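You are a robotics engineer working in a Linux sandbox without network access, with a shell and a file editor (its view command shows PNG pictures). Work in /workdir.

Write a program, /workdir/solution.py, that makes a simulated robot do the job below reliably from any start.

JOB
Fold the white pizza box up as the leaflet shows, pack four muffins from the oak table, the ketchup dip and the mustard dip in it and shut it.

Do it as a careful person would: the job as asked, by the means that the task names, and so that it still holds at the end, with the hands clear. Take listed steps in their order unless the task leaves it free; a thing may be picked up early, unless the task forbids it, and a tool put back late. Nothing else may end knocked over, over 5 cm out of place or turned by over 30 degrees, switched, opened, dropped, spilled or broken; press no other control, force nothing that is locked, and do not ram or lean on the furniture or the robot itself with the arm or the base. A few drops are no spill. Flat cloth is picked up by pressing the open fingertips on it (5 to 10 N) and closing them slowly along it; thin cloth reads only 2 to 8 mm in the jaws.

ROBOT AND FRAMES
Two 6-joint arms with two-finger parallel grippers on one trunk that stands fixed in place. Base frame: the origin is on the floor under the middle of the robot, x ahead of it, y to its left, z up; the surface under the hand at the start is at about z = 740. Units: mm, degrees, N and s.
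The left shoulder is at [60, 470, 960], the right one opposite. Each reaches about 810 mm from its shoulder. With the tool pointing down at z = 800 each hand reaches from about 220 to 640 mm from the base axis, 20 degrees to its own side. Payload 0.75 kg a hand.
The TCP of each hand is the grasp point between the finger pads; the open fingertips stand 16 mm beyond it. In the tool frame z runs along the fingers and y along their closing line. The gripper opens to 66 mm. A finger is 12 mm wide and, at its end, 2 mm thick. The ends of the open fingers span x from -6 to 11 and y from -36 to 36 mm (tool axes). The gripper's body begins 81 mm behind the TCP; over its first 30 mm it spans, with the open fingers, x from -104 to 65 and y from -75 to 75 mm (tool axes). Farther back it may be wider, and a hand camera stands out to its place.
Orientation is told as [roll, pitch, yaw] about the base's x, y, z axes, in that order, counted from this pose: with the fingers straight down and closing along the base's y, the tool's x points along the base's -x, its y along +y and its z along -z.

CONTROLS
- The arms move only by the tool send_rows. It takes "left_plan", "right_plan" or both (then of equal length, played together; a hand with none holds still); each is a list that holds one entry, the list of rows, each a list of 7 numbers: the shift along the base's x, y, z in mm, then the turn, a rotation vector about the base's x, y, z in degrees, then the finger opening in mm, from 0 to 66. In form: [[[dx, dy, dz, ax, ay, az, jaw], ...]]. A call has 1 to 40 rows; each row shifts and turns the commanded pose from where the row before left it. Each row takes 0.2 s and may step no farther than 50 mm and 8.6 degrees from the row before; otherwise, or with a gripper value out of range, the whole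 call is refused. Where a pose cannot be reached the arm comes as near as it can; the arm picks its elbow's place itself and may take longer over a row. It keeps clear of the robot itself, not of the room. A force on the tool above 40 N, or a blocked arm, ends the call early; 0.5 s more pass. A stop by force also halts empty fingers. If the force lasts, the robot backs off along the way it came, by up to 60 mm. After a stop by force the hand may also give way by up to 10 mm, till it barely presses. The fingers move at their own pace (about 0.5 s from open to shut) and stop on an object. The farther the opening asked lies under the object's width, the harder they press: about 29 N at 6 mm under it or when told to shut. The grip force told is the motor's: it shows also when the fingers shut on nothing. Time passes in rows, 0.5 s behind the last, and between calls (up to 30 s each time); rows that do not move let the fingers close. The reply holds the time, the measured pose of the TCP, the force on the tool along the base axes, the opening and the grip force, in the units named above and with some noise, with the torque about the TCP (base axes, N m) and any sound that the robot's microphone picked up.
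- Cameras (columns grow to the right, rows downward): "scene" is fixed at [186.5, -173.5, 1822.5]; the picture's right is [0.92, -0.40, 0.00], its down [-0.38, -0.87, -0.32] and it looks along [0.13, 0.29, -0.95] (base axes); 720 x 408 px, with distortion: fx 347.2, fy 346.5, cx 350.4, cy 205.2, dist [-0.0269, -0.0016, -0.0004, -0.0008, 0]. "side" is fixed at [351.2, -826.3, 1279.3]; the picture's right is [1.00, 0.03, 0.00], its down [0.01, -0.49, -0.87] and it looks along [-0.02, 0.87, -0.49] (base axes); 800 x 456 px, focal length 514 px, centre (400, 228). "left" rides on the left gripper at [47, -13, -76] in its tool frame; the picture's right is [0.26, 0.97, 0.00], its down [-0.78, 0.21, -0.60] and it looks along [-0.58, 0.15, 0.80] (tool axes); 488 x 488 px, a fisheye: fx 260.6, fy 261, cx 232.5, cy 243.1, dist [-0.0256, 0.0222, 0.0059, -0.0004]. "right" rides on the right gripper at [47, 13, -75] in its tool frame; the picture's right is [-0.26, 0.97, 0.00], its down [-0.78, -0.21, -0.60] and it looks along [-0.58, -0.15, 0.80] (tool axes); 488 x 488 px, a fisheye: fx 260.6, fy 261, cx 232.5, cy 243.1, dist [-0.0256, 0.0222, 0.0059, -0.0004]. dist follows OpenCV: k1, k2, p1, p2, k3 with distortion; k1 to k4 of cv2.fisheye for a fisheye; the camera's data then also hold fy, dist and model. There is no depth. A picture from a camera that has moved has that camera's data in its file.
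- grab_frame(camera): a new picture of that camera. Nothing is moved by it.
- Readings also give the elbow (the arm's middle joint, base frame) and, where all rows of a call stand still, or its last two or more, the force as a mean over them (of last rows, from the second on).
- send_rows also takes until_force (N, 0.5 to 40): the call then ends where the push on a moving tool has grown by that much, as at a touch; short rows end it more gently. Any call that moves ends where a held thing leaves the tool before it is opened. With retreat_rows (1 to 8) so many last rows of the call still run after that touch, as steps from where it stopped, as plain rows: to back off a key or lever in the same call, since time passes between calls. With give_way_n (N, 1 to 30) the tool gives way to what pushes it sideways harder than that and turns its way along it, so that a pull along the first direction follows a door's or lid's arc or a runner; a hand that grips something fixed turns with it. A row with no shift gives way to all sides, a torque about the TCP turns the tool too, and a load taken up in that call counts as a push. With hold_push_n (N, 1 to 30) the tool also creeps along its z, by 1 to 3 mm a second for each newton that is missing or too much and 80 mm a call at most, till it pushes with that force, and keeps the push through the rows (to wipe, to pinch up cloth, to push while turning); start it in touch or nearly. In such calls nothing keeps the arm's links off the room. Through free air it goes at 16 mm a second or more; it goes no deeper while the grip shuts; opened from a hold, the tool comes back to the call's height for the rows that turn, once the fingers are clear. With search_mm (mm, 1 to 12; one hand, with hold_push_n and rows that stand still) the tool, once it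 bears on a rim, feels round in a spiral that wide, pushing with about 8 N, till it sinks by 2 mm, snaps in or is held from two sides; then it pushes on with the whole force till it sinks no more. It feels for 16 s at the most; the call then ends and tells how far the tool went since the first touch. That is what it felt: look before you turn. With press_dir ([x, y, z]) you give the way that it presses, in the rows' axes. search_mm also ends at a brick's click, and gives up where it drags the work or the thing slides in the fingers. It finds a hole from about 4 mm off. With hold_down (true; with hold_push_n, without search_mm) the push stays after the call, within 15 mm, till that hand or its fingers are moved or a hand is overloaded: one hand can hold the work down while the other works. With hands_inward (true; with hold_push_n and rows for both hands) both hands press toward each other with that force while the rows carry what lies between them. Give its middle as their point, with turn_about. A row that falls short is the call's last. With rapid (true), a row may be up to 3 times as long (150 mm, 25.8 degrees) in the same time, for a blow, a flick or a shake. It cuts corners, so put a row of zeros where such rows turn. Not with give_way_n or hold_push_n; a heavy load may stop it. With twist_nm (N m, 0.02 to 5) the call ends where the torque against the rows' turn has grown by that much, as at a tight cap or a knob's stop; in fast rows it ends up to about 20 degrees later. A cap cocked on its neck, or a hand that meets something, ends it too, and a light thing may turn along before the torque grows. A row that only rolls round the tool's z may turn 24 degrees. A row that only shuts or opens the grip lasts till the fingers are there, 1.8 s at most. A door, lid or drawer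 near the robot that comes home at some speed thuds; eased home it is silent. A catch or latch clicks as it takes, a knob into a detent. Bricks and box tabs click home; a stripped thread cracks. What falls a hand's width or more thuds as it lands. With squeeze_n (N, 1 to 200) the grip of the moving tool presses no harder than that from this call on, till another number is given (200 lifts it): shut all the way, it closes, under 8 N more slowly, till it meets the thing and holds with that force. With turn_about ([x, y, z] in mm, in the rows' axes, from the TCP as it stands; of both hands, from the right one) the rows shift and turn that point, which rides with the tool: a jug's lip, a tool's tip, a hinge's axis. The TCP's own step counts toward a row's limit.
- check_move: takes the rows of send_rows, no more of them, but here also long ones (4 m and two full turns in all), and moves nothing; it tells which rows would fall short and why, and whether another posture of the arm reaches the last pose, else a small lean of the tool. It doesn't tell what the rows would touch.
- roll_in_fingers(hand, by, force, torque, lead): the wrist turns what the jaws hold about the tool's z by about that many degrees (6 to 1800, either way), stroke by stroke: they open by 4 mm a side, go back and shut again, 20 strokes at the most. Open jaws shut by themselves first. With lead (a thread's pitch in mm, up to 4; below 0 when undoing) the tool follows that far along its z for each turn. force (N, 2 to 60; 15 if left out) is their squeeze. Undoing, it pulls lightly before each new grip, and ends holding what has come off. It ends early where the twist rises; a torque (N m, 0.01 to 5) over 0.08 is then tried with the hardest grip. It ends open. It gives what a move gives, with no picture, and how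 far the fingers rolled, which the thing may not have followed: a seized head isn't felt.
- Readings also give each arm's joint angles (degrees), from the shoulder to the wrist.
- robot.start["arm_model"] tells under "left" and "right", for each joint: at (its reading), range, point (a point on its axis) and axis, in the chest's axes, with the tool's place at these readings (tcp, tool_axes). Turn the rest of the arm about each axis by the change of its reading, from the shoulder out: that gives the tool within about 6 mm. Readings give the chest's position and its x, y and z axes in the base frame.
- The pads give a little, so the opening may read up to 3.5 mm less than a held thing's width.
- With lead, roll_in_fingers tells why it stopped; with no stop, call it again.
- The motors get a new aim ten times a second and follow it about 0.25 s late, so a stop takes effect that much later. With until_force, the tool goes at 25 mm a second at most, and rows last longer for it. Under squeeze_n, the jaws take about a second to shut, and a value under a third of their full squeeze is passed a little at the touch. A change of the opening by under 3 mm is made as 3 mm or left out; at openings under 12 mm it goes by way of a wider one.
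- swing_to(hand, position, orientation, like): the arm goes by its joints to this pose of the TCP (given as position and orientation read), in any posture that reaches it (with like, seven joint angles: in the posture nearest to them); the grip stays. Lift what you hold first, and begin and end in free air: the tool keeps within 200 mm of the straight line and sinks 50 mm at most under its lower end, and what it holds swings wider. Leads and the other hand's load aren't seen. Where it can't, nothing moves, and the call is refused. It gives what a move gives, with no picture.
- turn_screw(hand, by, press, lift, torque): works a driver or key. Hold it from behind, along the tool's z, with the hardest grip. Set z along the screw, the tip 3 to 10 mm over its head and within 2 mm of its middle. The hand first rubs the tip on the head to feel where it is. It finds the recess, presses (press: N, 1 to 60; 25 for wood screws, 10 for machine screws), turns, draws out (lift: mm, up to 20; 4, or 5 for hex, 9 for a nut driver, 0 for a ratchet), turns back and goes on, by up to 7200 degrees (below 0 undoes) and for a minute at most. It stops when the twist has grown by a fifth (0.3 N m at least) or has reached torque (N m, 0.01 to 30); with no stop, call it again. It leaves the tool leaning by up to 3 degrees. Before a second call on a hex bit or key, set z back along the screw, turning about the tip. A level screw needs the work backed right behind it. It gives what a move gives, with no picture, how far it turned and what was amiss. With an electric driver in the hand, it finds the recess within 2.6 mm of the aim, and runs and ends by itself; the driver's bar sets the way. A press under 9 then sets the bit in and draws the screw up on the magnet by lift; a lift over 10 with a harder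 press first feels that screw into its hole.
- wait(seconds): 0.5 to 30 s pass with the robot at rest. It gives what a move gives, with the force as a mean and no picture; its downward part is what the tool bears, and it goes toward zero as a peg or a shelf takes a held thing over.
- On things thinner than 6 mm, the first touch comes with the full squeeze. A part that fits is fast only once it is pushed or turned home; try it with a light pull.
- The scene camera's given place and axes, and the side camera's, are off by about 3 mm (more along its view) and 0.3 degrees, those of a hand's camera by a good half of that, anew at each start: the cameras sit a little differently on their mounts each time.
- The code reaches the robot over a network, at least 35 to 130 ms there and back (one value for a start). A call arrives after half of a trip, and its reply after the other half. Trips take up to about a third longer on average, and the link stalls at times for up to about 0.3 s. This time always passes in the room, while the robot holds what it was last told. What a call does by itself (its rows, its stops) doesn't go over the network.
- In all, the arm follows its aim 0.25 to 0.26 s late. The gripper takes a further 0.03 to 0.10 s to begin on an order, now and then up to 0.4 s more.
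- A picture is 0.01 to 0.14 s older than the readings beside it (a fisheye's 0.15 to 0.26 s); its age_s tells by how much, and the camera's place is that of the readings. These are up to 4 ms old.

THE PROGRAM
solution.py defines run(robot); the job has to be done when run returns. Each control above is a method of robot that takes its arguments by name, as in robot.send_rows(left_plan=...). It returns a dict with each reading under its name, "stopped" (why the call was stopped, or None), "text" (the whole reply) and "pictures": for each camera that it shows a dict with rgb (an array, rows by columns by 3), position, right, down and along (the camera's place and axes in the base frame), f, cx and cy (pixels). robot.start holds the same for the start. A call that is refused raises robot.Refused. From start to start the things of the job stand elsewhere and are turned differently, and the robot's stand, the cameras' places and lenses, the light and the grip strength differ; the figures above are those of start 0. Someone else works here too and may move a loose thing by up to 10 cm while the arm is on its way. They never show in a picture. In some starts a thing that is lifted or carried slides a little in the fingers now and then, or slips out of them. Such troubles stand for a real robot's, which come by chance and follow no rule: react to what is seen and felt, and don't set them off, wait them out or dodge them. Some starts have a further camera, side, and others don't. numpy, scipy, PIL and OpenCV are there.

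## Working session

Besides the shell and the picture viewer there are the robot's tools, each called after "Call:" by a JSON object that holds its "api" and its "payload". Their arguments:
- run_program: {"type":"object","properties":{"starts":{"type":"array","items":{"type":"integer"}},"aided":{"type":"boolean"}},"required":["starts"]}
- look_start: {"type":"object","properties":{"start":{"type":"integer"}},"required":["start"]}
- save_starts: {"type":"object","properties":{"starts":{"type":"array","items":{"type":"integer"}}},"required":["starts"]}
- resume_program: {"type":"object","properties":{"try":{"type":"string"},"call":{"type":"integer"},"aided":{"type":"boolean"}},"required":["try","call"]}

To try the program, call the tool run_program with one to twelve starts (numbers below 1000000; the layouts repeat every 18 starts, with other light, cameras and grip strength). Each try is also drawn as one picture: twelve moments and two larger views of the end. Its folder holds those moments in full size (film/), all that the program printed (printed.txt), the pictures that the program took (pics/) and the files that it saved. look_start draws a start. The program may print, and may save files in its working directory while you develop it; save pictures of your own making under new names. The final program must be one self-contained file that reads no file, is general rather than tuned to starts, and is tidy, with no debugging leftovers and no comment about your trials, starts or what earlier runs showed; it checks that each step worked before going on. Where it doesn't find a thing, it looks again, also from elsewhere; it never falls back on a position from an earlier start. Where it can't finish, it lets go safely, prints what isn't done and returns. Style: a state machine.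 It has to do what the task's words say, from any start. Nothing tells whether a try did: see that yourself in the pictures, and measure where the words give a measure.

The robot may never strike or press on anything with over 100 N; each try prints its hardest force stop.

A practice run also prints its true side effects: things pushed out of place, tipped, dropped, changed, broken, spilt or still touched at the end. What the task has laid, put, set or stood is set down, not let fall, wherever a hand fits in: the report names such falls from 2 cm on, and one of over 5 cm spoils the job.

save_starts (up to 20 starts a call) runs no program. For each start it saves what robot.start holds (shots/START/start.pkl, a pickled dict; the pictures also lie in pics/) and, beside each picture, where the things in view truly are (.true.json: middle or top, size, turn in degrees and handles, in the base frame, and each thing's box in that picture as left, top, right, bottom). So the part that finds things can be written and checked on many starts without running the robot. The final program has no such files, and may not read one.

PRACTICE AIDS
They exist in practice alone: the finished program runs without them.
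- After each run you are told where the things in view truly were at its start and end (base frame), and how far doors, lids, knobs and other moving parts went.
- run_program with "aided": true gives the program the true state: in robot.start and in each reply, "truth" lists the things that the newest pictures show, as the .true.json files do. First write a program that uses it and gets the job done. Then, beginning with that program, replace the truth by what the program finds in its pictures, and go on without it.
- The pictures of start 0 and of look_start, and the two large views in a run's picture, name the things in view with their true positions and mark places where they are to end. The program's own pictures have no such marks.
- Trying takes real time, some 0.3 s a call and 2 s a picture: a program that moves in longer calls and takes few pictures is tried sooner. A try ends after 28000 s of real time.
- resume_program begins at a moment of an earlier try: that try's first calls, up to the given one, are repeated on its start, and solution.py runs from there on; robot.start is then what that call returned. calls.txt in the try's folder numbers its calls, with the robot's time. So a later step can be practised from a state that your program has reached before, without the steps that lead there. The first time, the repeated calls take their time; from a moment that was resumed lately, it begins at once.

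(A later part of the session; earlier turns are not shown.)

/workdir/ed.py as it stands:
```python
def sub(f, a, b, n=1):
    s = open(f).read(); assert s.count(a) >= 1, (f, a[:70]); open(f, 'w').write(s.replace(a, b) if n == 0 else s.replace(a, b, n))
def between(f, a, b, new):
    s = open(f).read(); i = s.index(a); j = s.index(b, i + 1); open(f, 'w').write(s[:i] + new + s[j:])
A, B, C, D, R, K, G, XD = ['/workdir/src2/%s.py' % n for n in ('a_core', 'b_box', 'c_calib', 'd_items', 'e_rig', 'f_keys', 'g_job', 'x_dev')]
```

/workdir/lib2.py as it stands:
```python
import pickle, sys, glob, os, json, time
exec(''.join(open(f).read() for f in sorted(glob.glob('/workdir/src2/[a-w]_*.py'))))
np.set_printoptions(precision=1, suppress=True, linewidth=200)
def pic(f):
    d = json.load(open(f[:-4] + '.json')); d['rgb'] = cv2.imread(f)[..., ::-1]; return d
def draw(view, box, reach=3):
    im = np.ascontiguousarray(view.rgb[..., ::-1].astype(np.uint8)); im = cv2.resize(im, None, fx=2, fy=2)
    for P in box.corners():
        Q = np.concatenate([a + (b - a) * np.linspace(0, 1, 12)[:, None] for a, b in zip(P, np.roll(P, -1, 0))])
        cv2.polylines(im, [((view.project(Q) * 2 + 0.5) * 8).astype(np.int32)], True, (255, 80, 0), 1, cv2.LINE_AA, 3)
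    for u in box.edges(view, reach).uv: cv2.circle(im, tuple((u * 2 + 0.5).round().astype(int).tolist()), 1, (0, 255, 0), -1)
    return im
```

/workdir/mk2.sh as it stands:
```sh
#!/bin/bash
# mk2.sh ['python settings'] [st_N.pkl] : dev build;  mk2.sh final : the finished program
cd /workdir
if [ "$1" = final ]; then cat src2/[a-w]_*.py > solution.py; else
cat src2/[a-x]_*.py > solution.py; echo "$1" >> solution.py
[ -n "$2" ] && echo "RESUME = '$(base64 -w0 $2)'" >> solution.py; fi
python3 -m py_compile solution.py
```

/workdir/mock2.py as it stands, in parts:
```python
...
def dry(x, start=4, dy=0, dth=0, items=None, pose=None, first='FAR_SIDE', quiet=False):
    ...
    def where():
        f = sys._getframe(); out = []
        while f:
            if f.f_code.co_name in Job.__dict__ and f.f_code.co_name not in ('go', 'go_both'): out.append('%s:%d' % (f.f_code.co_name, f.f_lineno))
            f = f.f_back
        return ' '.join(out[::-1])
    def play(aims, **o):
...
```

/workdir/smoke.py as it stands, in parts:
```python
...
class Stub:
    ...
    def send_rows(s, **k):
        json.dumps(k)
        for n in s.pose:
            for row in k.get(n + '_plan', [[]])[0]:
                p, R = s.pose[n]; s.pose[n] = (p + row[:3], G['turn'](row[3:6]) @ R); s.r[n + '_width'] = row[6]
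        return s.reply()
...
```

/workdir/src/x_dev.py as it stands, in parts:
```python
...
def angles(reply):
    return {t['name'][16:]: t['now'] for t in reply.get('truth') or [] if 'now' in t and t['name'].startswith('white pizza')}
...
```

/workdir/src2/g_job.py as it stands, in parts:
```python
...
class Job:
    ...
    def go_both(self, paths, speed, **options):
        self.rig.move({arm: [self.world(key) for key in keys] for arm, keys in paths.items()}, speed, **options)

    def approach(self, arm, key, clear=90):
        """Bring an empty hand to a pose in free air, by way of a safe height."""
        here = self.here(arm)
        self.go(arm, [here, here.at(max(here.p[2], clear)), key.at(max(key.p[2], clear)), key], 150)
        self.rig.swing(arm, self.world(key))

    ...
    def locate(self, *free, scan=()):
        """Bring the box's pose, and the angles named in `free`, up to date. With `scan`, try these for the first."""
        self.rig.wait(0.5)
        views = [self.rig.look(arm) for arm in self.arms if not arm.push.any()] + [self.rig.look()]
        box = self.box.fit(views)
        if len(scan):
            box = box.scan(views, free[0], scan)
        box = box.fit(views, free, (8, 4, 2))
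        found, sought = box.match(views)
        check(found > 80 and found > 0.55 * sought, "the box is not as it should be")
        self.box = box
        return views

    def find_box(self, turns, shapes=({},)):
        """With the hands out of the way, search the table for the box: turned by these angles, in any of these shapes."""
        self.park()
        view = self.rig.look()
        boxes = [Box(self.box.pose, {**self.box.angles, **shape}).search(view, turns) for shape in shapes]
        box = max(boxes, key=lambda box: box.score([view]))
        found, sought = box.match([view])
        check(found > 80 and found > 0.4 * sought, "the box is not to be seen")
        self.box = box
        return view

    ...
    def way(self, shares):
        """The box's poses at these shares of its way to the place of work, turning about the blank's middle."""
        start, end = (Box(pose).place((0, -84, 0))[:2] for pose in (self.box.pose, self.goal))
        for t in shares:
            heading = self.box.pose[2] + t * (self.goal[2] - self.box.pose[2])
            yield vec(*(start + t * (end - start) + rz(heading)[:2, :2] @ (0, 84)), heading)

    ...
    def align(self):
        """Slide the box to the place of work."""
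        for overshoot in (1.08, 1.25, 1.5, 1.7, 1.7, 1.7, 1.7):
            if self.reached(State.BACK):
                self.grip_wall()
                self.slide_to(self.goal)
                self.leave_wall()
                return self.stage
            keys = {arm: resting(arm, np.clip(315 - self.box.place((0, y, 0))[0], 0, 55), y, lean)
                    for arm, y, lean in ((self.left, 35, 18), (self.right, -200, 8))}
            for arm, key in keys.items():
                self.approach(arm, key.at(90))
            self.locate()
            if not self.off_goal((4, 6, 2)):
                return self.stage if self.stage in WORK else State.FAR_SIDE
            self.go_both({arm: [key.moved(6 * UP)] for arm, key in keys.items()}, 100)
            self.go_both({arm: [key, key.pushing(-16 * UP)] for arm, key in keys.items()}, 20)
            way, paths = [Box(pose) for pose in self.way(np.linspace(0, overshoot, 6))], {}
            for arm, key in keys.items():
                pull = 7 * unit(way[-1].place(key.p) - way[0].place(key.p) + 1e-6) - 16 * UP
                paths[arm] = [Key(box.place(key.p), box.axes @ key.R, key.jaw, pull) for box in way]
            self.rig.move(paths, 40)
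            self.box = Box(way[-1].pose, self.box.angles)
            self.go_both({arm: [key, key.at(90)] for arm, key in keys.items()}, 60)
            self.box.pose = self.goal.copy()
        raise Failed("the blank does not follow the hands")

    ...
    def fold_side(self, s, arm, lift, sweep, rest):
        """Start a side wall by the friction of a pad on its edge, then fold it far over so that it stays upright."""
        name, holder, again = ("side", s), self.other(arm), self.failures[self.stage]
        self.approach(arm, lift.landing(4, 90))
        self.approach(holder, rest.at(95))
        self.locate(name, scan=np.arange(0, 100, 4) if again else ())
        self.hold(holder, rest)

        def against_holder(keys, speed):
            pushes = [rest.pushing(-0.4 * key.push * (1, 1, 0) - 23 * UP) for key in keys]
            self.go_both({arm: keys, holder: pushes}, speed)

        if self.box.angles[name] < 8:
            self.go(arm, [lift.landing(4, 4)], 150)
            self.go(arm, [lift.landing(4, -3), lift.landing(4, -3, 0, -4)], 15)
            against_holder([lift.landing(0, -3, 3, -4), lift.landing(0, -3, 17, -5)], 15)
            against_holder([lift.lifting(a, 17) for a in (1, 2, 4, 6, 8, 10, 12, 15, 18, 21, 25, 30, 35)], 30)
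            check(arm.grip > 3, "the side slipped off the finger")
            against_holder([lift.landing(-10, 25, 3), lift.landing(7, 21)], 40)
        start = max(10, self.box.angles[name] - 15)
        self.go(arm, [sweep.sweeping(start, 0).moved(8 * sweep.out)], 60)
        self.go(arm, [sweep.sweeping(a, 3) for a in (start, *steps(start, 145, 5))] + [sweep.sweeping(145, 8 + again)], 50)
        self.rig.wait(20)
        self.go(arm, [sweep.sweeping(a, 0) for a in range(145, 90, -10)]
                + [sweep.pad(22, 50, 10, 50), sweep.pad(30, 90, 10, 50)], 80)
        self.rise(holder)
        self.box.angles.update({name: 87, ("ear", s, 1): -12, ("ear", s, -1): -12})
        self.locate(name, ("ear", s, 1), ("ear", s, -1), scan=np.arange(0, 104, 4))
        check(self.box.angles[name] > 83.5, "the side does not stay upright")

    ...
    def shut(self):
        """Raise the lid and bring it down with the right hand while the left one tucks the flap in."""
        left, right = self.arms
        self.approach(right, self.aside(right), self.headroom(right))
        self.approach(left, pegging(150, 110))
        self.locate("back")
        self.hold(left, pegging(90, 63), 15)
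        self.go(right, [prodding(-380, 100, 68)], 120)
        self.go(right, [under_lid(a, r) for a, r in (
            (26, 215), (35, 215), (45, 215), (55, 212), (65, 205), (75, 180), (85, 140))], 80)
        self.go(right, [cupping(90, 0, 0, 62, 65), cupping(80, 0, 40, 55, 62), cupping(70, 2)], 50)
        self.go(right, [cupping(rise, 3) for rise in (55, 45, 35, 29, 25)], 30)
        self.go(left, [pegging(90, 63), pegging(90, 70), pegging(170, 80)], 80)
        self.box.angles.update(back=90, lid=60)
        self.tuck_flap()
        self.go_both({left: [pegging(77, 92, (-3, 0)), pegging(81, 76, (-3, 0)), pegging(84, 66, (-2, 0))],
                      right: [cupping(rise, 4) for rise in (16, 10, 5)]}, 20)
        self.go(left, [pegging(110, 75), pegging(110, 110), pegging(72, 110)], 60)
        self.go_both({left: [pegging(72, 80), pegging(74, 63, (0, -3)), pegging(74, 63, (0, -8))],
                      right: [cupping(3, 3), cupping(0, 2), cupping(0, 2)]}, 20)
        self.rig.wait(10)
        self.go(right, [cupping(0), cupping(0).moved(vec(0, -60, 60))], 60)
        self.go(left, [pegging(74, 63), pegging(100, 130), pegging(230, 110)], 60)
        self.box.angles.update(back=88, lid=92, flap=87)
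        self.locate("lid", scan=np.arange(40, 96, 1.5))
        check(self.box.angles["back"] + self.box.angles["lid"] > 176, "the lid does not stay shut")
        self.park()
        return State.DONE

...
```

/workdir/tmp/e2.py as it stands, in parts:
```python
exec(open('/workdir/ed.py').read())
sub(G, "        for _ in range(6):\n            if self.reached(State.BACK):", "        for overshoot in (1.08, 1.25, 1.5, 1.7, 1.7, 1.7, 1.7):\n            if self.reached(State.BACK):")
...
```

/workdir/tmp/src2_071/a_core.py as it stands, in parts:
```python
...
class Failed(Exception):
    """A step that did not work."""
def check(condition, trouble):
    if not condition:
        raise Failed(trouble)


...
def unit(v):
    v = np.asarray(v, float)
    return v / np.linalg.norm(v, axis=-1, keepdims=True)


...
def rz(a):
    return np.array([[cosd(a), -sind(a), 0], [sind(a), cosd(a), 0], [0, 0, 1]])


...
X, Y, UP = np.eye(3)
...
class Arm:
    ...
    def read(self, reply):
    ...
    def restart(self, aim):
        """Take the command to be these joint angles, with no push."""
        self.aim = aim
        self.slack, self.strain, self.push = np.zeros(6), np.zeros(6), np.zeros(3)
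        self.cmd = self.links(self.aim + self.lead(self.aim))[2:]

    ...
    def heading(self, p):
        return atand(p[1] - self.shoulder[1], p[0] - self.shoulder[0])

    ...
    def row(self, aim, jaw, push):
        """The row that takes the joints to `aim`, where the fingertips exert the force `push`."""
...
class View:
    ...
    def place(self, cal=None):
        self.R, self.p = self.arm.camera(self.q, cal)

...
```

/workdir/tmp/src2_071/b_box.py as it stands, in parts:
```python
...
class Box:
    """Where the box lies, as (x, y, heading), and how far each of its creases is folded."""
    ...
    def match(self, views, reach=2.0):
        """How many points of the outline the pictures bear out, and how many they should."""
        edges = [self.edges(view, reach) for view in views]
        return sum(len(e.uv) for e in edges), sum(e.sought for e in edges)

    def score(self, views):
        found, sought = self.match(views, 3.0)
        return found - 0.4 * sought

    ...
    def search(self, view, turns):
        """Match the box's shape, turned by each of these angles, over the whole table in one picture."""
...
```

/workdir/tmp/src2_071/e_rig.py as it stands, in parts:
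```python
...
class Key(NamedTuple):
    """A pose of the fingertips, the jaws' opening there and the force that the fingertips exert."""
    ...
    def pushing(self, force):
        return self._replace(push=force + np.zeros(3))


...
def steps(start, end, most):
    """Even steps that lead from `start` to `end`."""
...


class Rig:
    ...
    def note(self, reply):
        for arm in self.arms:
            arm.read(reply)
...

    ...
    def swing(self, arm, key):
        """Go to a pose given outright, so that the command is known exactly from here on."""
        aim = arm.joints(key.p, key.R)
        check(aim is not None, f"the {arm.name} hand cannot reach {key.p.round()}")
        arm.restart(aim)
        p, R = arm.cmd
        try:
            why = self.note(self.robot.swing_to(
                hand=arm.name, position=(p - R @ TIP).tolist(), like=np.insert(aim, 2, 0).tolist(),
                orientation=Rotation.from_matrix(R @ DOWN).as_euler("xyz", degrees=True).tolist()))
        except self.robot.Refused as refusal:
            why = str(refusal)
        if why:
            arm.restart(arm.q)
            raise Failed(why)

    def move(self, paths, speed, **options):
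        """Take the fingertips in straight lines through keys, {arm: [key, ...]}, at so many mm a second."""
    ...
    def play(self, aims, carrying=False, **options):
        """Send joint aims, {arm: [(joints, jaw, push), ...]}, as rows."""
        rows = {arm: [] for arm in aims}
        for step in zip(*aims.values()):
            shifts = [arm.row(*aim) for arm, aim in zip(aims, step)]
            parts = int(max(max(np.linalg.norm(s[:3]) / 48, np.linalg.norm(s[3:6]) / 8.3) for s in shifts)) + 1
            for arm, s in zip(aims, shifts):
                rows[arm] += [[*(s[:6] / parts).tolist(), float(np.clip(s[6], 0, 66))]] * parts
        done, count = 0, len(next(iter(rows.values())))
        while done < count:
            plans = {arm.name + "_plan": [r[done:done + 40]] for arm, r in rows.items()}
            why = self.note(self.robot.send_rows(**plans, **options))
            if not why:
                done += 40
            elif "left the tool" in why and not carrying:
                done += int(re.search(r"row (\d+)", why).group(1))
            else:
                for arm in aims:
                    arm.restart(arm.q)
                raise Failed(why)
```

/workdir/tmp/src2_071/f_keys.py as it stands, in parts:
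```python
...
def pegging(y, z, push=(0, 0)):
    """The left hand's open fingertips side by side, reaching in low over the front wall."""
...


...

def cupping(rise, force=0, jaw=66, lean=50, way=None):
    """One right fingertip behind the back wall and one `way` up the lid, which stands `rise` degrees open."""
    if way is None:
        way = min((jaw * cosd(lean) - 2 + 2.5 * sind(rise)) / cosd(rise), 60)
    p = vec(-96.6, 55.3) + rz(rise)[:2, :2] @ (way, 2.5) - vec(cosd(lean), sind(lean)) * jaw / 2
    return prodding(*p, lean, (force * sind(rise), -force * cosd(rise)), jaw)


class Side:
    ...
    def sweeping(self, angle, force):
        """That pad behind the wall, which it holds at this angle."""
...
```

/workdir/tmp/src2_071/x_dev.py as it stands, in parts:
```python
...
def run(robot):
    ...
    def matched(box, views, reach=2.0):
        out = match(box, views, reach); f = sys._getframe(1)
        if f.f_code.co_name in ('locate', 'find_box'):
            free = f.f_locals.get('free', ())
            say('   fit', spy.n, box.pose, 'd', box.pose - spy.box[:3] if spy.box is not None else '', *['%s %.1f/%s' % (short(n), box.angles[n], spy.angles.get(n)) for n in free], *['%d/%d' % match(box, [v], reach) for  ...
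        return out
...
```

```bash
cd /workdir && cat > tmp/e3.py <<'E'
exec(open('/workdir/ed.py').read())
sub(G, '''        found, sought = box.match(views)
        check(found > 80 and found > 0.55 * sought, "the box is not as it should be")
        self.box = box
        return views
''', '''        borne_out = box.fits(views, 0.55) or any(box.fits([view], 0.75) for view in views)
        check(borne_out, "the box is not as it should be")
        self.box = box
''')
sub(G, '''        found, sought = box.match([view])
        check(found > 80 and found > 0.4 * sought, "the box is not to be seen")
''', '''        check(box.fits([view], 0.4), "the box is not to be seen")
''')
sub(B, "    def score(self, views):", '''    def fits(self, views, share):
        found, sought = self.match(views)
        return found > max(80, share * sought)

    def score(self, views):''')
sub(K, '''def cupping(rise, force=0, jaw=66, lean=50, way=None):
    """One right fingertip behind the back wall and one `way` up the lid, which stands `rise` degrees open."""
''', '''def cupping(rise, force=0, jaw=66, way=None):
    """One right fingertip behind the back wall and one `way` up the lid, which stands `rise` degrees open."""
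    lean = np.clip(rise + 5, 50, 68)
''')
sub(G, "[cupping(90, 0, 0, 62, 65), cupping(80, 0, 40, 55, 62), cupping(70, 2)]", "[cupping(90, 0, 0, 65), cupping(85, 0, 50, 58), cupping(63, 2)]")
between(R, "        rows = {arm: [] for arm in aims}\n", "\n\n\n# ---" if False else "                raise Failed(why)", '''        rows, origins = {arm: [] for arm in aims}, []
        for index, step in enumerate(zip(*aims.values())):
            shifts = [arm.row(*aim) for arm, aim in zip(aims, step)]
            parts = int(max(max(np.linalg.norm(s[:3]) / 48, np.linalg.norm(s[3:6]) / 8.3) for s in shifts)) + 1
            origins += [index] * parts
            for arm, s in zip(aims, shifts):
                rows[arm] += [[*(s[:6] / parts).tolist(), float(np.clip(s[6], 0, 66))]] * parts
        for done in range(0, len(origins), 40):
            plans = {arm.name + "_plan": [r[done:done + 40]] for arm, r in rows.items()}
            if why := self.note(self.robot.send_rows(**plans, **options)):
                for arm in aims:
                    arm.restart(arm.q)
                check("left the tool" in why and not carrying, why)
                last = origins[done + int(re.search(r"row (\\d+)", why).group(1)) - 1]
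                return self.play({arm: way[min(last + 1, len(way) - 1):] for arm, way in aims.items()}, **options)
#END''')
s = open(R).read(); s = s[:s.index('#END')]; open(R, 'w').write(s)
between(G, "            self.go_both({arm: [key, key.pushing(-16 * UP)]", "            self.rig.move(paths, 40)", '''            way, paths = [Box(pose) for pose in self.way(np.linspace(0, overshoot, 6))], {}
            for arm, key in keys.items():
                start = way[0].place(key.p)
                along = unit(way[-1].place(key.p) - start + 1e-6)
                press = (17 - 6 * along @ rz(arm.heading(start)) @ X) * -UP    # a hand that reaches out digs in
                paths[arm] = [Key(box.place(key.p), box.axes @ key.R, key.jaw, press + 7 * along) for box in way]
            self.go_both({arm: [key, key.pushing(-12 * UP)] for arm, key in keys.items()}, 20)
''')
sub(G, '''        start = max(10, self.box.angles[name] - 15)
''', '''        start, end = max(10, self.box.angles[name] - 15), 146.5 - 1.5 * s
''')
sub(G, "steps(start, 145, 5))] + [sweep.sweeping(145, 8 + again)], 50)", "steps(start, end, 5))] + [sweep.sweeping(end, 8 + again)], 50)")
sub(XD, "if f.f_code.co_name in ('locate', 'find_box'):", "f = f.f_back\n        if f.f_code.co_name in ('locate', 'find_box'):")
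E
python3 tmp/e3.py && tail -28 src2/e_rig.py && python3 mock2.py 400
```

```text
                check(q is not None, f"the {arm.name} hand cannot reach {key.p.round()}")
                goals[arm] = (q, key.jaw, key.push)
                count = max(count, np.linalg.norm(key.p - arm.pose(q0)[0]) / (0.2 * speed),
                            np.abs(q - q0).max() / min(7.0, 2 + 0.04 * speed), np.linalg.norm(key.push - push) / 4)
            for arm in paths:
                (qa, ja, fa), (qb, jb, fb) = last[arm], goals[arm]
                aims[arm] += [(arm.between(qa, qb, t), ja + t * (jb - ja), fa + t * (fb - fa))
                              for t in np.linspace(0, 1, int(np.ceil(count)) + 1)[1:]]
            last = goals
        self.play(aims, **options)

    def play(self, aims, carrying=False, **options):
        """Send joint aims, {arm: [(joints, jaw, push), ...]}, as rows."""
        rows, origins = {arm: [] for arm in aims}, []
        for index, step in enumerate(zip(*aims.values())):
            shifts = [arm.row(*aim) for arm, aim in zip(aims, step)]
            parts = int(max(max(np.linalg.norm(s[:3]) / 48, np.linalg.norm(s[3:6]) / 8.3) for s in shifts)) + 1
            origins += [index] * parts
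            for arm, s in zip(aims, shifts):
                rows[arm] += [[*(s[:6] / parts).tolist(), float(np.clip(s[6], 0, 66))]] * parts
        for done in range(0, len(origins), 40):
            plans = {arm.name + "_plan": [r[done:done + 40]] for arm, r in rows.items()}
            if why := self.note(self.robot.send_rows(**plans, **options)):
                for arm in aims:
                    arm.restart(arm.q)
                check("left the tool" in why and not carrying, why)
                last = origins[done + int(re.search(r"row (\d+)", why).group(1)) - 1]
                return self.play({arm: way[min(last + 1, len(way) - 1):] for arm, way in aims.items()}, **options)
   far_side:1207 fold_side:1235 {'hands': 20}
   far_side:1207 fold_side:1237 {'hands': 20}
   near_side:1211 fold_side:1235 {'hands': 22}
   near_side:1211 fold_side:1237 {'hands': 22}
   wings:1402 bend:1270 approach:1010 {'j6': 166}
   wings:1402 bend:1274 {'spin': 212}
400.0 0 0 DONE 193 631
```

```bash
cd /workdir && python3 - <<'E'
exec(open('/workdir/ed.py').read())
sub(G, '''        self.approach(left, pegging(150, 110))
        self.locate("back")''', '''        self.approach(left, pegging(150, 110))
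        self.locate("back", "lid")''')
E
ls runs/072_start5/st_4* && ./mk2.sh 'VERBOSE = [s.name for s in State]' runs/072_start5/st_466.pkl; grep -n "^46[5-7]" runs/072_start5/calls.txt
```

```text
runs/072_start5/st_434.pkl
runs/072_start5/st_457.pkl
runs/072_start5/st_466.pkl
runs/072_start5/st_469.pkl
runs/072_start5/st_483.pkl
runs/072_start5/st_492.pkl
runs/072_start5/st_495.pkl
465:465 984.0 s swing_to
466:466 984.1 s grab_frame
467:467 987.8 s swing_to
```

Call:
{"api": "resume_program", "payload": {"try": "072_start5", "call": 466, "aided": true}}

```text
start 5: the program ran to its end; ended at 1057 s after 38 calls; force stops 1, the hardest at 40 N; side effects: none; picture: runs/073_start5/film.png
truly, at the start (base frame, mm): white pizza box middle [401.0, -60.0, 741.0], turned -178.0 degrees; muffin middle [404.0, 212.0, 756.0], turned 18.0 degrees; white pizza box inside top [401.0, -62.0, 743.0], turned -178.0 degrees; muffin middle [663.0, 143.0, 756.0], turned 95.0 degrees; muffin middle [322.0, 257.0, 756.0], turned -54.0 degrees; muffin middle [407.0, 297.0, 756.0], turned 29.0 degrees; ketchup dip middle [584.0, -420.0, 755.0], turned -91.0 degrees; mustard dip middle [389.0, -519.0, 755.0], turned -53.0 degrees; white pizza box right back ear middle [286.0, -188.0, 741.0], turned to 0.0 degrees (shut 90.0, open 0.0); white pizza box right side middle [281.0, -65.0, 741.0], turned to 0.0 degrees (shut 90.0, open 0.0); white pizza box back wall middle [406.0, -185.0, 741.0], turned to -0.0 degrees (shut 90.0, open 0.0); white pizza box inner wall middle [394.0, 128.0, 741.0], turned to -0.0 degrees (shut 90.0, open 0.0); white pizza box wall top middle [395.0, 97.0, 741.0], turned to -0.0 degrees (shut 90.0, open 0.0); white pizza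 box right front ear middle [276.0, 57.0, 741.0], turned to -0.0 degrees (shut 90.0, open 0.0); white pizza box front wall middle [396.0, 65.0, 741.0], turned to -0.0 degrees (shut 90.0, open 0.0); white pizza box right lid wing middle [302.0, -314.0, 741.0], turned to 0.0 degrees (shut 90.0, open 0.0)
truly, at the end (base frame, mm): white pizza box middle [377.0, 25.0, 741.0], turned -176.0 degrees; muffin middle [375.0, 60.0, 759.0], turned 59.0 degrees; white pizza box inside top [377.0, 24.0, 743.0], turned -176.0 degrees; muffin middle [321.0, 57.0, 759.0], turned -8.0 degrees; muffin middle [427.0, 63.0, 759.0], turned 127.0 degrees; muffin middle [327.0, -11.0, 759.0], turned 59.0 degrees; ketchup dip middle [432.0, -5.0, 758.0], turned -92.0 degrees; mustard dip middle [379.0, -8.0, 758.0], turned -42.0 degrees
truly, parts that move: white pizza box right back ear turns from 90 (shut) to 0 (open) degrees: 0 at the start, -22.1 to 148.4 on the way, 89.5 at the end; white pizza box right side turns from 90 (shut) to 0 (open) degrees: 0 at the start, 0 to 144.3 on the way, 89.5 at the end; white pizza box back wall turns from 90 (shut) to 0 (open) degrees: -0 at the start, -1.3 to 90.4 on the way, 87.8 at the end; white pizza box inner wall turns from 90 (shut) to 0 (open) degrees: -0 at the start, -0 to 109.7 on the way, 90.5 at the end; white pizza box wall top turns from 90 (shut) to 0 (open) degrees: -0 at the start, -0 to 96.7 on the way, 88.8 at the end; white pizza box right front ear turns from 90 (shut) to 0 (open) degrees: -0 at the start, -9.3 to 149.1 on the way, 89.6 at the end; white pizza box front wall turns from 90 (shut) to 0 (open) degrees: -0 at the start, -0.1 to 90.5 on the way, 89.5 at the end; white pizza box right lid wing turns from 90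 (shut) to 0 (open) degrees: 0 at the start, 0 to 146.5 on the way, 88.2 at the end
The box is folded, packed and shut.
```

```bash
cd /workdir
./mk2.sh 'VERBOSE = [s.name for s in State]' && python3 smoke.py 2>&1 | tail -3 | cut -c1-100
```

```text
 fit 74 [402.7 114.2 -5 ] d [2.7 -0.8 0 ] 431/436
== SURVEY call 74 t 0 
Could not find the muffins and the dips: not found: ketchup. Not done: fold up the far side, fold up
```

Call:
{"api": "run_program", "payload": {"starts": [43,46,50,53,52,40], "aided": true}}

```text
start 43: the program ran to its end; ended at 1004 s after 475 calls; force stops 0; side effects: none; picture: runs/074_start43/film.png
truly, at the start (base frame, mm): white pizza box middle [427.0, 12.0, 741.0], turned 170.0 degrees; muffin middle [497.0, 316.0, 756.0], turned 43.0 degrees; white pizza box inside top [426.0, 10.0, 743.0], turned 170.0 degrees; muffin middle [667.0, 250.0, 756.0], turned 84.0 degrees; muffin middle [414.0, 299.0, 756.0], turned -7.0 degrees; muffin middle [313.0, 298.0, 756.0], turned -37.0 degrees; ketchup dip middle [508.0, -447.0, 755.0], turned 77.0 degrees; mustard dip middle [554.0, -552.0, 755.0], turned 59.0 degrees; white pizza box lid middle [383.0, -230.0, 741.0], turned to 0.0 degrees (shut 90.0, open 0.0); white pizza box back wall middle [404.0, -112.0, 741.0], turned to -0.0 degrees (shut 90.0, open 0.0); white pizza box right lid wing middle [275.0, -214.0, 741.0], turned to 0.0 degrees (shut 90.0, open 0.0); white pizza box left lid wing middle [490.0, -253.0, 741.0], turned to 0.0 degrees (shut 90.0, open 0.0); white pizza box right back ear middle [287.0, -88.0, 741.0], turned to 0.0 degrees (shut 90.0, open 0.0); white pizza box left back ear middle [523.0, -130.0, 741.0], turned to 0.0 degrees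 (shut 90.0, open 0.0); white pizza box lid flap middle [363.0, -343.0, 741.0], turned to 0.0 degrees (shut 90.0, open 0.0); white pizza box right front ear middle [330.0, 153.0, 741.0], turned to -0.0 degrees (shut 90.0, open 0.0)
truly, at the end (base frame, mm): white pizza box middle [383.0, 23.0, 741.0], turned -176.0 degrees; muffin middle [430.0, 60.0, 759.0], turned 104.0 degrees; white pizza box inside top [383.0, 22.0, 743.0], turned -176.0 degrees; muffin middle [382.0, 59.0, 759.0], turned 66.0 degrees; muffin middle [331.0, -13.0, 759.0], turned 23.0 degrees; muffin middle [328.0, 54.0, 759.0], turned 1.0 degrees; ketchup dip middle [385.0, -14.0, 758.0], turned 79.0 degrees; mustard dip middle [439.0, -9.0, 758.0], turned 71.0 degrees
truly, parts that move: white pizza box lid turns from 90 (shut) to 0 (open) degrees: 0 at the start, -3.7 to 93.8 on the way, 93.8 at the end; white pizza box back wall turns from 90 (shut) to 0 (open) degrees: -0 at the start, -1.1 to 90.5 on the way, 87.9 at the end; white pizza box right lid wing turns from 90 (shut) to 0 (open) degrees: 0 at the start, 0 to 147.7 on the way, 88.2 at the end; white pizza box left lid wing turns from 90 (shut) to 0 (open) degrees: 0 at the start, 0 to 145.7 on the way, 88.2 at the end; white pizza box right back ear turns from 90 (shut) to 0 (open) degrees: 0 at the start, -27.9 to 148.9 on the way, 89.5 at the end; white pizza box left back ear turns from 90 (shut) to 0 (open) degrees: 0 at the start, -17.4 to 148.7 on the way, 89.5 at the end; white pizza box lid flap turns from 90 (shut) to 0 (open) degrees: 0 at the start, -27 to 124.3 on the way, 86 at the end; white pizza box right front ear turns from 90 (shut) to 0 (open) degrees: -0 at the start, -27.9 to 149 on the way, 89.6 at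 the end
The box is folded, packed and shut.

start 46: the program ran to its end; ended at 976 s after 444 calls; force stops 0; side effects: none; picture: runs/074_start46/film.png
truly, at the start (base frame, mm): white pizza box middle [347.0, 45.0, 741.0], turned -151.0 degrees; muffin middle [393.0, 314.0, 756.0], turned 35.0 degrees; white pizza box inside top [348.0, 44.0, 743.0], turned -151.0 degrees; muffin middle [618.0, 333.0, 756.0], turned 116.0 degrees; muffin middle [364.0, 424.0, 756.0], turned 2.0 degrees; muffin middle [268.0, 350.0, 756.0], turned -39.0 degrees; ketchup dip middle [316.0, -349.0, 755.0], turned 68.0 degrees; mustard dip middle [390.0, -469.0, 755.0], turned -54.0 degrees; white pizza box right back ear middle [303.0, -120.0, 742.0], turned to 0.0 degrees (shut 90.0, open 0.0); white pizza box back wall middle [408.0, -64.0, 741.0], turned to 0.0 degrees (shut 90.0, open 0.0); white pizza box left front ear middle [391.0, 211.0, 742.0], turned to -0.0 degrees (shut 90.0, open 0.0); white pizza box right lid wing middle [374.0, -225.0, 742.0], turned to 0.0 degrees (shut 90.0, open 0.0); white pizza box right side middle [242.0, -14.0, 742.0], turned to 0.0 degrees (shut 90.0, open 0.0); white pizza box lid middle [468.0, -168.0, 742.0], turned to 0.0 degrees (shut 90.0, open 0.0); white pizza box inner wall middle [254.0, 209.0, 742.0], turned to 0.0 degrees (shut 90.0, open 0.0); white pizza box wall top middle [269.0, 182.0, 742.0], turned to -0.0 degrees (shut 90.0, open 0.0)
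truly, at the end (base frame, mm): white pizza box middle [383.0, 26.0, 741.0], turned -176.0 degrees; muffin middle [435.0, 66.0, 759.0], turned 134.0 degrees; white pizza box inside top [383.0, 24.0, 743.0], turned -176.0 degrees; muffin middle [382.0, 62.0, 759.0], turned 64.0 degrees; muffin middle [332.0, -11.0, 759.0], turned 15.0 degrees; muffin middle [328.0, 58.0, 759.0], turned -6.0 degrees; ketchup dip middle [385.0, -8.0, 758.0], turned 47.0 degrees; mustard dip middle [442.0, -5.0, 758.0], turned -54.0 degrees; spindle middle [475.0, -830.0, 824.0], turned -90.0 degrees; spindle holder middle [475.0, -830.0, 754.0], turned -90.0 degrees
truly, parts that move: white pizza box right back ear turns from 90 (shut) to 0 (open) degrees: 0 at the start, -27.9 to 149 on the way, 89.5 at the end; white pizza box back wall turns from 90 (shut) to 0 (open) degrees: 0 at the start, -1.3 to 90.4 on the way, 87.8 at the end; white pizza box left front ear turns from 90 (shut) to 0 (open) degrees: -0 at the start, -35.6 to 149.1 on the way, 89.6 at the end; white pizza box right lid wing turns from 90 (shut) to 0 (open) degrees: 0 at the start, 0 to 147.1 on the way, 88.2 at the end; white pizza box right side turns from 90 (shut) to 0 (open) degrees: 0 at the start, 0 to 146.9 on the way, 89.5 at the end; white pizza box lid turns from 90 (shut) to 0 (open) degrees: 0 at the start, -3.7 to 93.4 on the way, 93.4 at the end; white pizza box inner wall turns from 90 (shut) to 0 (open) degrees: 0 at the start, 0 to 109.7 on the way, 91.1 at the end; white pizza box wall top turns from 90 (shut) to 0 (open) degrees: -0 at the start, -0 to 96 on the way, 88.2 at the end
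The box is folded, packed and shut.

start 50: the program ran to its end; ended at 984 s after 452 calls; force stops 0; side effects: none; picture: runs/074_start50/film.png
truly, at the start (base frame, mm): white pizza box middle [373.0, -10.0, 741.0], turned -168.0 degrees; muffin middle [585.0, 283.0, 756.0], turned 94.0 degrees; white pizza box inside top [374.0, -12.0, 743.0], turned -168.0 degrees; muffin middle [302.0, 253.0, 756.0], turned -33.0 degrees; muffin middle [389.0, 353.0, 756.0], turned 36.0 degrees; muffin middle [285.0, 335.0, 756.0], turned 7.0 degrees; ketchup dip middle [244.0, -380.0, 755.0], turned 104.0 degrees; mustard dip middle [349.0, -485.0, 755.0], turned -155.0 degrees; white pizza box back wall middle [401.0, -133.0, 741.0], turned to -0.0 degrees (shut 90.0, open 0.0); white pizza box right back ear middle [283.0, -156.0, 741.0], turned to 0.0 degrees (shut 90.0, open 0.0); white pizza box right side middle [256.0, -36.0, 741.0], turned to 0.0 degrees (shut 90.0, open 0.0); white pizza box left front ear middle [464.0, 135.0, 741.0], turned to -0.0 degrees (shut 90.0, open 0.0); white pizza box inner wall middle [333.0, 174.0, 741.0], turned to -0.0 degrees (shut 90.0, open 0.0); white pizza box left back ear middle [517.0, -104.0, 741.0], turned to 0.0 degrees (shut 90.0, open 0.0); white pizza box left side middle [491.0, 16.0, 741.0], turned to 0.0 degrees (shut 90.0, open 0.0); white pizza box lid middle [427.0, -250.0, 741.0], turned to 0.0 degrees (shut 90.0, open 0.0)
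truly, at the end (base frame, mm): white pizza box middle [382.0, 20.0, 741.0], turned -176.0 degrees; muffin middle [379.0, 56.0, 759.0], turned 15.0 degrees; white pizza box inside top [382.0, 18.0, 743.0], turned -176.0 degrees; muffin middle [434.0, 59.0, 759.0], turned 118.0 degrees; muffin middle [331.0, -15.0, 759.0], turned 60.0 degrees; muffin middle [326.0, 51.0, 759.0], turned 41.0 degrees; ketchup dip middle [383.0, -13.0, 758.0], turned 141.0 degrees; mustard dip middle [437.0, -10.0, 758.0], turned -149.0 degrees; spindle middle [475.0, -880.0, 824.0], turned -90.0 degrees; spindle holder middle [475.0, -880.0, 754.0], turned -90.0 degrees
truly, parts that move: white pizza box back wall turns from 90 (shut) to 0 (open) degrees: -0 at the start, -1.7 to 90.4 on the way, 87.8 at the end; white pizza box right back ear turns from 90 (shut) to 0 (open) degrees: 0 at the start, -31.6 to 149.1 on the way, 89.5 at the end; white pizza box right side turns from 90 (shut) to 0 (open) degrees: 0 at the start, 0 to 147.8 on the way, 89.7 at the end; white pizza box left front ear turns from 90 (shut) to 0 (open) degrees: -0 at the start, -32.4 to 149.1 on the way, 89.6 at the end; white pizza box inner wall turns from 90 (shut) to 0 (open) degrees: -0 at the start, -0 to 109.7 on the way, 90.1 at the end; white pizza box left back ear turns from 90 (shut) to 0 (open) degrees: 0 at the start, -15.5 to 149.4 on the way, 89.5 at the end; white pizza box left side turns from 90 (shut) to 0 (open) degrees: 0 at the start, 0 to 148 on the way, 89.7 at the end; white pizza box lid turns from 90 (shut) to 0 (open) degrees: 0 at the start, -3.6 to 93.3 on the way, 93.3 at the end
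The box is folded, packed and shut.

start 53: the program ran to its end; ended at 997 s after 444 calls; force stops 0; side effects: none; picture: runs/074_start53/film.png
truly, at the start (base frame, mm): white pizza box middle [457.0, 71.0, 741.0], turned -180.0 degrees; muffin middle [312.0, 313.0, 756.0], turned -53.0 degrees; white pizza box inside top [457.0, 69.0, 743.0], turned -180.0 degrees; muffin middle [704.0, 323.0, 756.0], turned 96.0 degrees; muffin middle [404.0, 383.0, 756.0], turned -13.0 degrees; muffin middle [494.0, 354.0, 756.0], turned 61.0 degrees; ketchup dip middle [364.0, -384.0, 755.0], turned 158.0 degrees; mustard dip middle [603.0, -382.0, 755.0], turned 103.0 degrees; white pizza box right back ear middle [338.0, -52.0, 741.0], turned to 0.0 degrees (shut 90.0, open 0.0); white pizza box right front ear middle [337.0, 193.0, 741.0], turned to -0.0 degrees (shut 90.0, open 0.0); white pizza box right lid wing middle [349.0, -179.0, 741.0], turned to 0.0 degrees (shut 90.0, open 0.0); white pizza box back wall middle [458.0, -54.0, 741.0], turned to -0.0 degrees (shut 90.0, open 0.0); white pizza box front wall middle [457.0, 196.0, 741.0], turned to -0.0 degrees (shut 90.0, open 0.0); white pizza box wall top middle [456.0, 228.0, 741.0], turned to -0.0 degrees (shut 90.0, open 0.0); white pizza box inner wall middle [456.0, 259.0, 741.0], turned to -0.0 degrees (shut 90.0, open 0.0); white pizza box right side middle [337.0, 70.0, 741.0], turned to 0.0 degrees (shut 90.0, open 0.0)
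truly, at the end (base frame, mm): white pizza box middle [380.0, 34.0, 741.0], turned -176.0 degrees; muffin middle [428.0, 75.0, 759.0], turned 113.0 degrees; white pizza box inside top [380.0, 32.0, 743.0], turned -176.0 degrees; muffin middle [378.0, 71.0, 759.0], turned 81.0 degrees; muffin middle [329.0, -1.0, 759.0], turned 5.0 degrees; muffin middle [324.0, 68.0, 759.0], turned -17.0 degrees; ketchup dip middle [379.0, 0.0, 758.0], turned 146.0 degrees; mustard dip middle [433.0, 4.0, 758.0], turned 97.0 degrees; spindle middle [525.0, -830.0, 824.0], turned -90.0 degrees; spindle holder middle [525.0, -830.0, 754.0], turned -90.0 degrees
truly, parts that move: white pizza box right back ear turns from 90 (shut) to 0 (open) degrees: 0 at the start, -27.9 to 149.1 on the way, 89.5 at the end; white pizza box right front ear turns from 90 (shut) to 0 (open) degrees: -0 at the start, -27.9 to 149 on the way, 89.6 at the end; white pizza box right lid wing turns from 90 (shut) to 0 (open) degrees: 0 at the start, 0 to 147.1 on the way, 88.2 at the end; white pizza box back wall turns from 90 (shut) to 0 (open) degrees: -0 at the start, -2.2 to 90.4 on the way, 87.8 at the end; white pizza box front wall turns from 90 (shut) to 0 (open) degrees: -0 at the start, -0.1 to 90.4 on the way, 89.5 at the end; white pizza box wall top turns from 90 (shut) to 0 (open) degrees: -0 at the start, -0 to 96.9 on the way, 87.5 at the end; white pizza box inner wall turns from 90 (shut) to 0 (open) degrees: -0 at the start, -0 to 109.9 on the way, 91.8 at the end; white pizza box right side turns from 90 (shut) to 0 (open) degrees: 0 at the start, 0 to 146.4 on the way, 89.5 at the end
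The box is folded, packed and shut.

start 52: the program ran to its end; ended at 1017 s after 480 calls; force stops 0; side effects: none; picture: runs/074_start52/film.png
truly, at the start (base frame, mm): white pizza box middle [460.0, 38.0, 741.0], turned 172.0 degrees; muffin middle [617.0, 272.0, 756.0], turned 129.0 degrees; white pizza box inside top [460.0, 37.0, 743.0], turned 172.0 degrees; muffin middle [265.0, 222.0, 756.0], turned -3.0 degrees; muffin middle [256.0, 363.0, 756.0], turned -19.0 degrees; muffin middle [419.0, 312.0, 756.0], turned 56.0 degrees; ketchup dip middle [356.0, -483.0, 755.0], turned -23.0 degrees; mustard dip middle [440.0, -423.0, 755.0], turned 85.0 degrees; white pizza box right back ear middle [324.0, -66.0, 741.0], turned to 0.0 degrees (shut 90.0, open 0.0); white pizza box right lid wing middle [316.0, -193.0, 741.0], turned to 0.0 degrees (shut 90.0, open 0.0); white pizza box right front ear middle [358.0, 177.0, 741.0], turned to -0.0 degrees (shut 90.0, open 0.0); white pizza box back wall middle [442.0, -86.0, 741.0], turned to -0.0 degrees (shut 90.0, open 0.0); white pizza box lid middle [425.0, -205.0, 741.0], turned to 0.0 degrees (shut 90.0, open 0.0); white pizza box wall top middle [482.0, 194.0, 741.0], turned to -0.0 degrees (shut 90.0, open 0.0); white pizza box inner wall middle [487.0, 225.0, 741.0], turned to -0.0 degrees (shut 90.0, open 0.0); white pizza box front wall middle [478.0, 162.0, 741.0], turned to -0.0 degrees (shut 90.0, open 0.0)
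truly, at the end (base frame, mm): white pizza box middle [380.0, 25.0, 741.0], turned -177.0 degrees; muffin middle [330.0, -9.0, 759.0], turned -30.0 degrees; white pizza box inside top [380.0, 23.0, 743.0], turned -177.0 degrees; muffin middle [431.0, 66.0, 759.0], turned 152.0 degrees; muffin middle [378.0, 60.0, 759.0], turned 83.0 degrees; muffin middle [325.0, 58.0, 759.0], turned 14.0 degrees; ketchup dip middle [381.0, -9.0, 758.0], turned -17.0 degrees; mustard dip middle [436.0, -6.0, 758.0], turned 81.0 degrees; spindle middle [475.0, -880.0, 824.0], turned -90.0 degrees
truly, parts that move: white pizza box right back ear turns from 90 (shut) to 0 (open) degrees: 0 at the start, -27.9 to 149 on the way, 89.5 at the end; white pizza box right lid wing turns from 90 (shut) to 0 (open) degrees: 0 at the start, 0 to 148 on the way, 88.2 at the end; white pizza box right front ear turns from 90 (shut) to 0 (open) degrees: -0 at the start, -27.9 to 149.1 on the way, 89.6 at the end; white pizza box back wall turns from 90 (shut) to 0 (open) degrees: -0 at the start, -4.2 to 90.4 on the way, 87.8 at the end; white pizza box lid turns from 90 (shut) to 0 (open) degrees: 0 at the start, -3.7 to 93.3 on the way, 93.3 at the end; white pizza box wall top turns from 90 (shut) to 0 (open) degrees: -0 at the start, -0 to 96.8 on the way, 88.6 at the end; white pizza box inner wall turns from 90 (shut) to 0 (open) degrees: -0 at the start, -0 to 109.6 on the way, 90.7 at the end; white pizza box front wall turns from 90 (shut) to 0 (open) degrees: -0 at the start, -0.1 to 90.5 on the way, 89.5 at the end
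The box is folded, packed and shut.

start 40: the program ran to its end; ended at 996 s after 430 calls; force stops 0; side effects: none; picture: runs/074_start40/film.png
truly, at the start (base frame, mm): white pizza box middle [400.0, 115.0, 741.0], turned 175.0 degrees; muffin middle [606.0, 378.0, 756.0], turned 129.0 degrees; white pizza box inside top [400.0, 113.0, 743.0], turned 175.0 degrees; muffin middle [495.0, 370.0, 756.0], turned 60.0 degrees; muffin middle [330.0, 407.0, 756.0], turned -29.0 degrees; muffin middle [416.0, 418.0, 756.0], turned 14.0 degrees; ketchup dip middle [380.0, -469.0, 755.0], turned 65.0 degrees; mustard dip middle [643.0, -231.0, 755.0], turned -150.0 degrees; spindle middle [525.0, -830.0, 824.0], turned -90.0 degrees; white pizza box inner wall middle [417.0, 303.0, 741.0], turned to -0.0 degrees (shut 90.0, open 0.0); white pizza box wall top middle [414.0, 271.0, 741.0], turned to -0.0 degrees (shut 90.0, open 0.0); spindle holder middle [525.0, -830.0, 754.0], turned -90.0 degrees; white pizza box front wall middle [411.0, 240.0, 741.0], turned to -0.0 degrees (shut 90.0, open 0.0); white pizza box left front ear middle [530.0, 227.0, 741.0], turned to -0.0 degrees (shut 90.0, open 0.0); white pizza box right front ear middle [291.0, 247.0, 741.0], turned to -0.0 degrees (shut 90.0, open 0.0); ring burr middle [495.0, -920.0, 753.0], turned -90.0 degrees
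truly, at the end (base frame, mm): white pizza box middle [376.0, 25.0, 741.0], turned -177.0 degrees; muffin middle [427.0, 65.0, 759.0], turned 142.0 degrees; white pizza box inside top [376.0, 24.0, 743.0], turned -177.0 degrees; muffin middle [374.0, 62.0, 759.0], turned 77.0 degrees; muffin middle [322.0, -8.0, 759.0], turned 25.0 degrees; muffin middle [319.0, 60.0, 759.0], turned -13.0 degrees; ketchup dip middle [377.0, -7.0, 758.0], turned 67.0 degrees; mustard dip middle [432.0, -5.0, 758.0], turned -169.0 degrees; spindle middle [525.0, -830.0, 824.0], turned -90.0 degrees; spindle holder middle [525.0, -830.0, 754.0], turned -90.0 degrees
truly, parts that move: white pizza box inner wall turns from 90 (shut) to 0 (open) degrees: -0 at the start, -0 to 109.5 on the way, 90.6 at the end; white pizza box wall top turns from 90 (shut) to 0 (open) degrees: -0 at the start, -0 to 96.8 on the way, 88.7 at the end; white pizza box front wall turns from 90 (shut) to 0 (open) degrees: -0 at the start, -0.1 to 90.4 on the way, 89.5 at the end; white pizza box left front ear turns from 90 (shut) to 0 (open) degrees: -0 at the start, -31.8 to 148.1 on the way, 89.6 at the end; white pizza box right front ear turns from 90 (shut) to 0 (open) degrees: -0 at the start, -25.3 to 149.4 on the way, 89.6 at the end; white pizza box lid flap turns from 90 (shut) to 0 (open) degrees: 0 at the start, -27.7 to 125 on the way, 86.6 at the end; white pizza box left side turns from 90 (shut) to 0 (open) degrees: 0 at the start, 0 to 147.9 on the way, 89.7 at the end; white pizza box right side turns from 90 (shut) to 0 (open) degrees: 0 at the start, 0 to 145.4 on the way, 89.5 at the end
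The box is folded, packed and shut.
```

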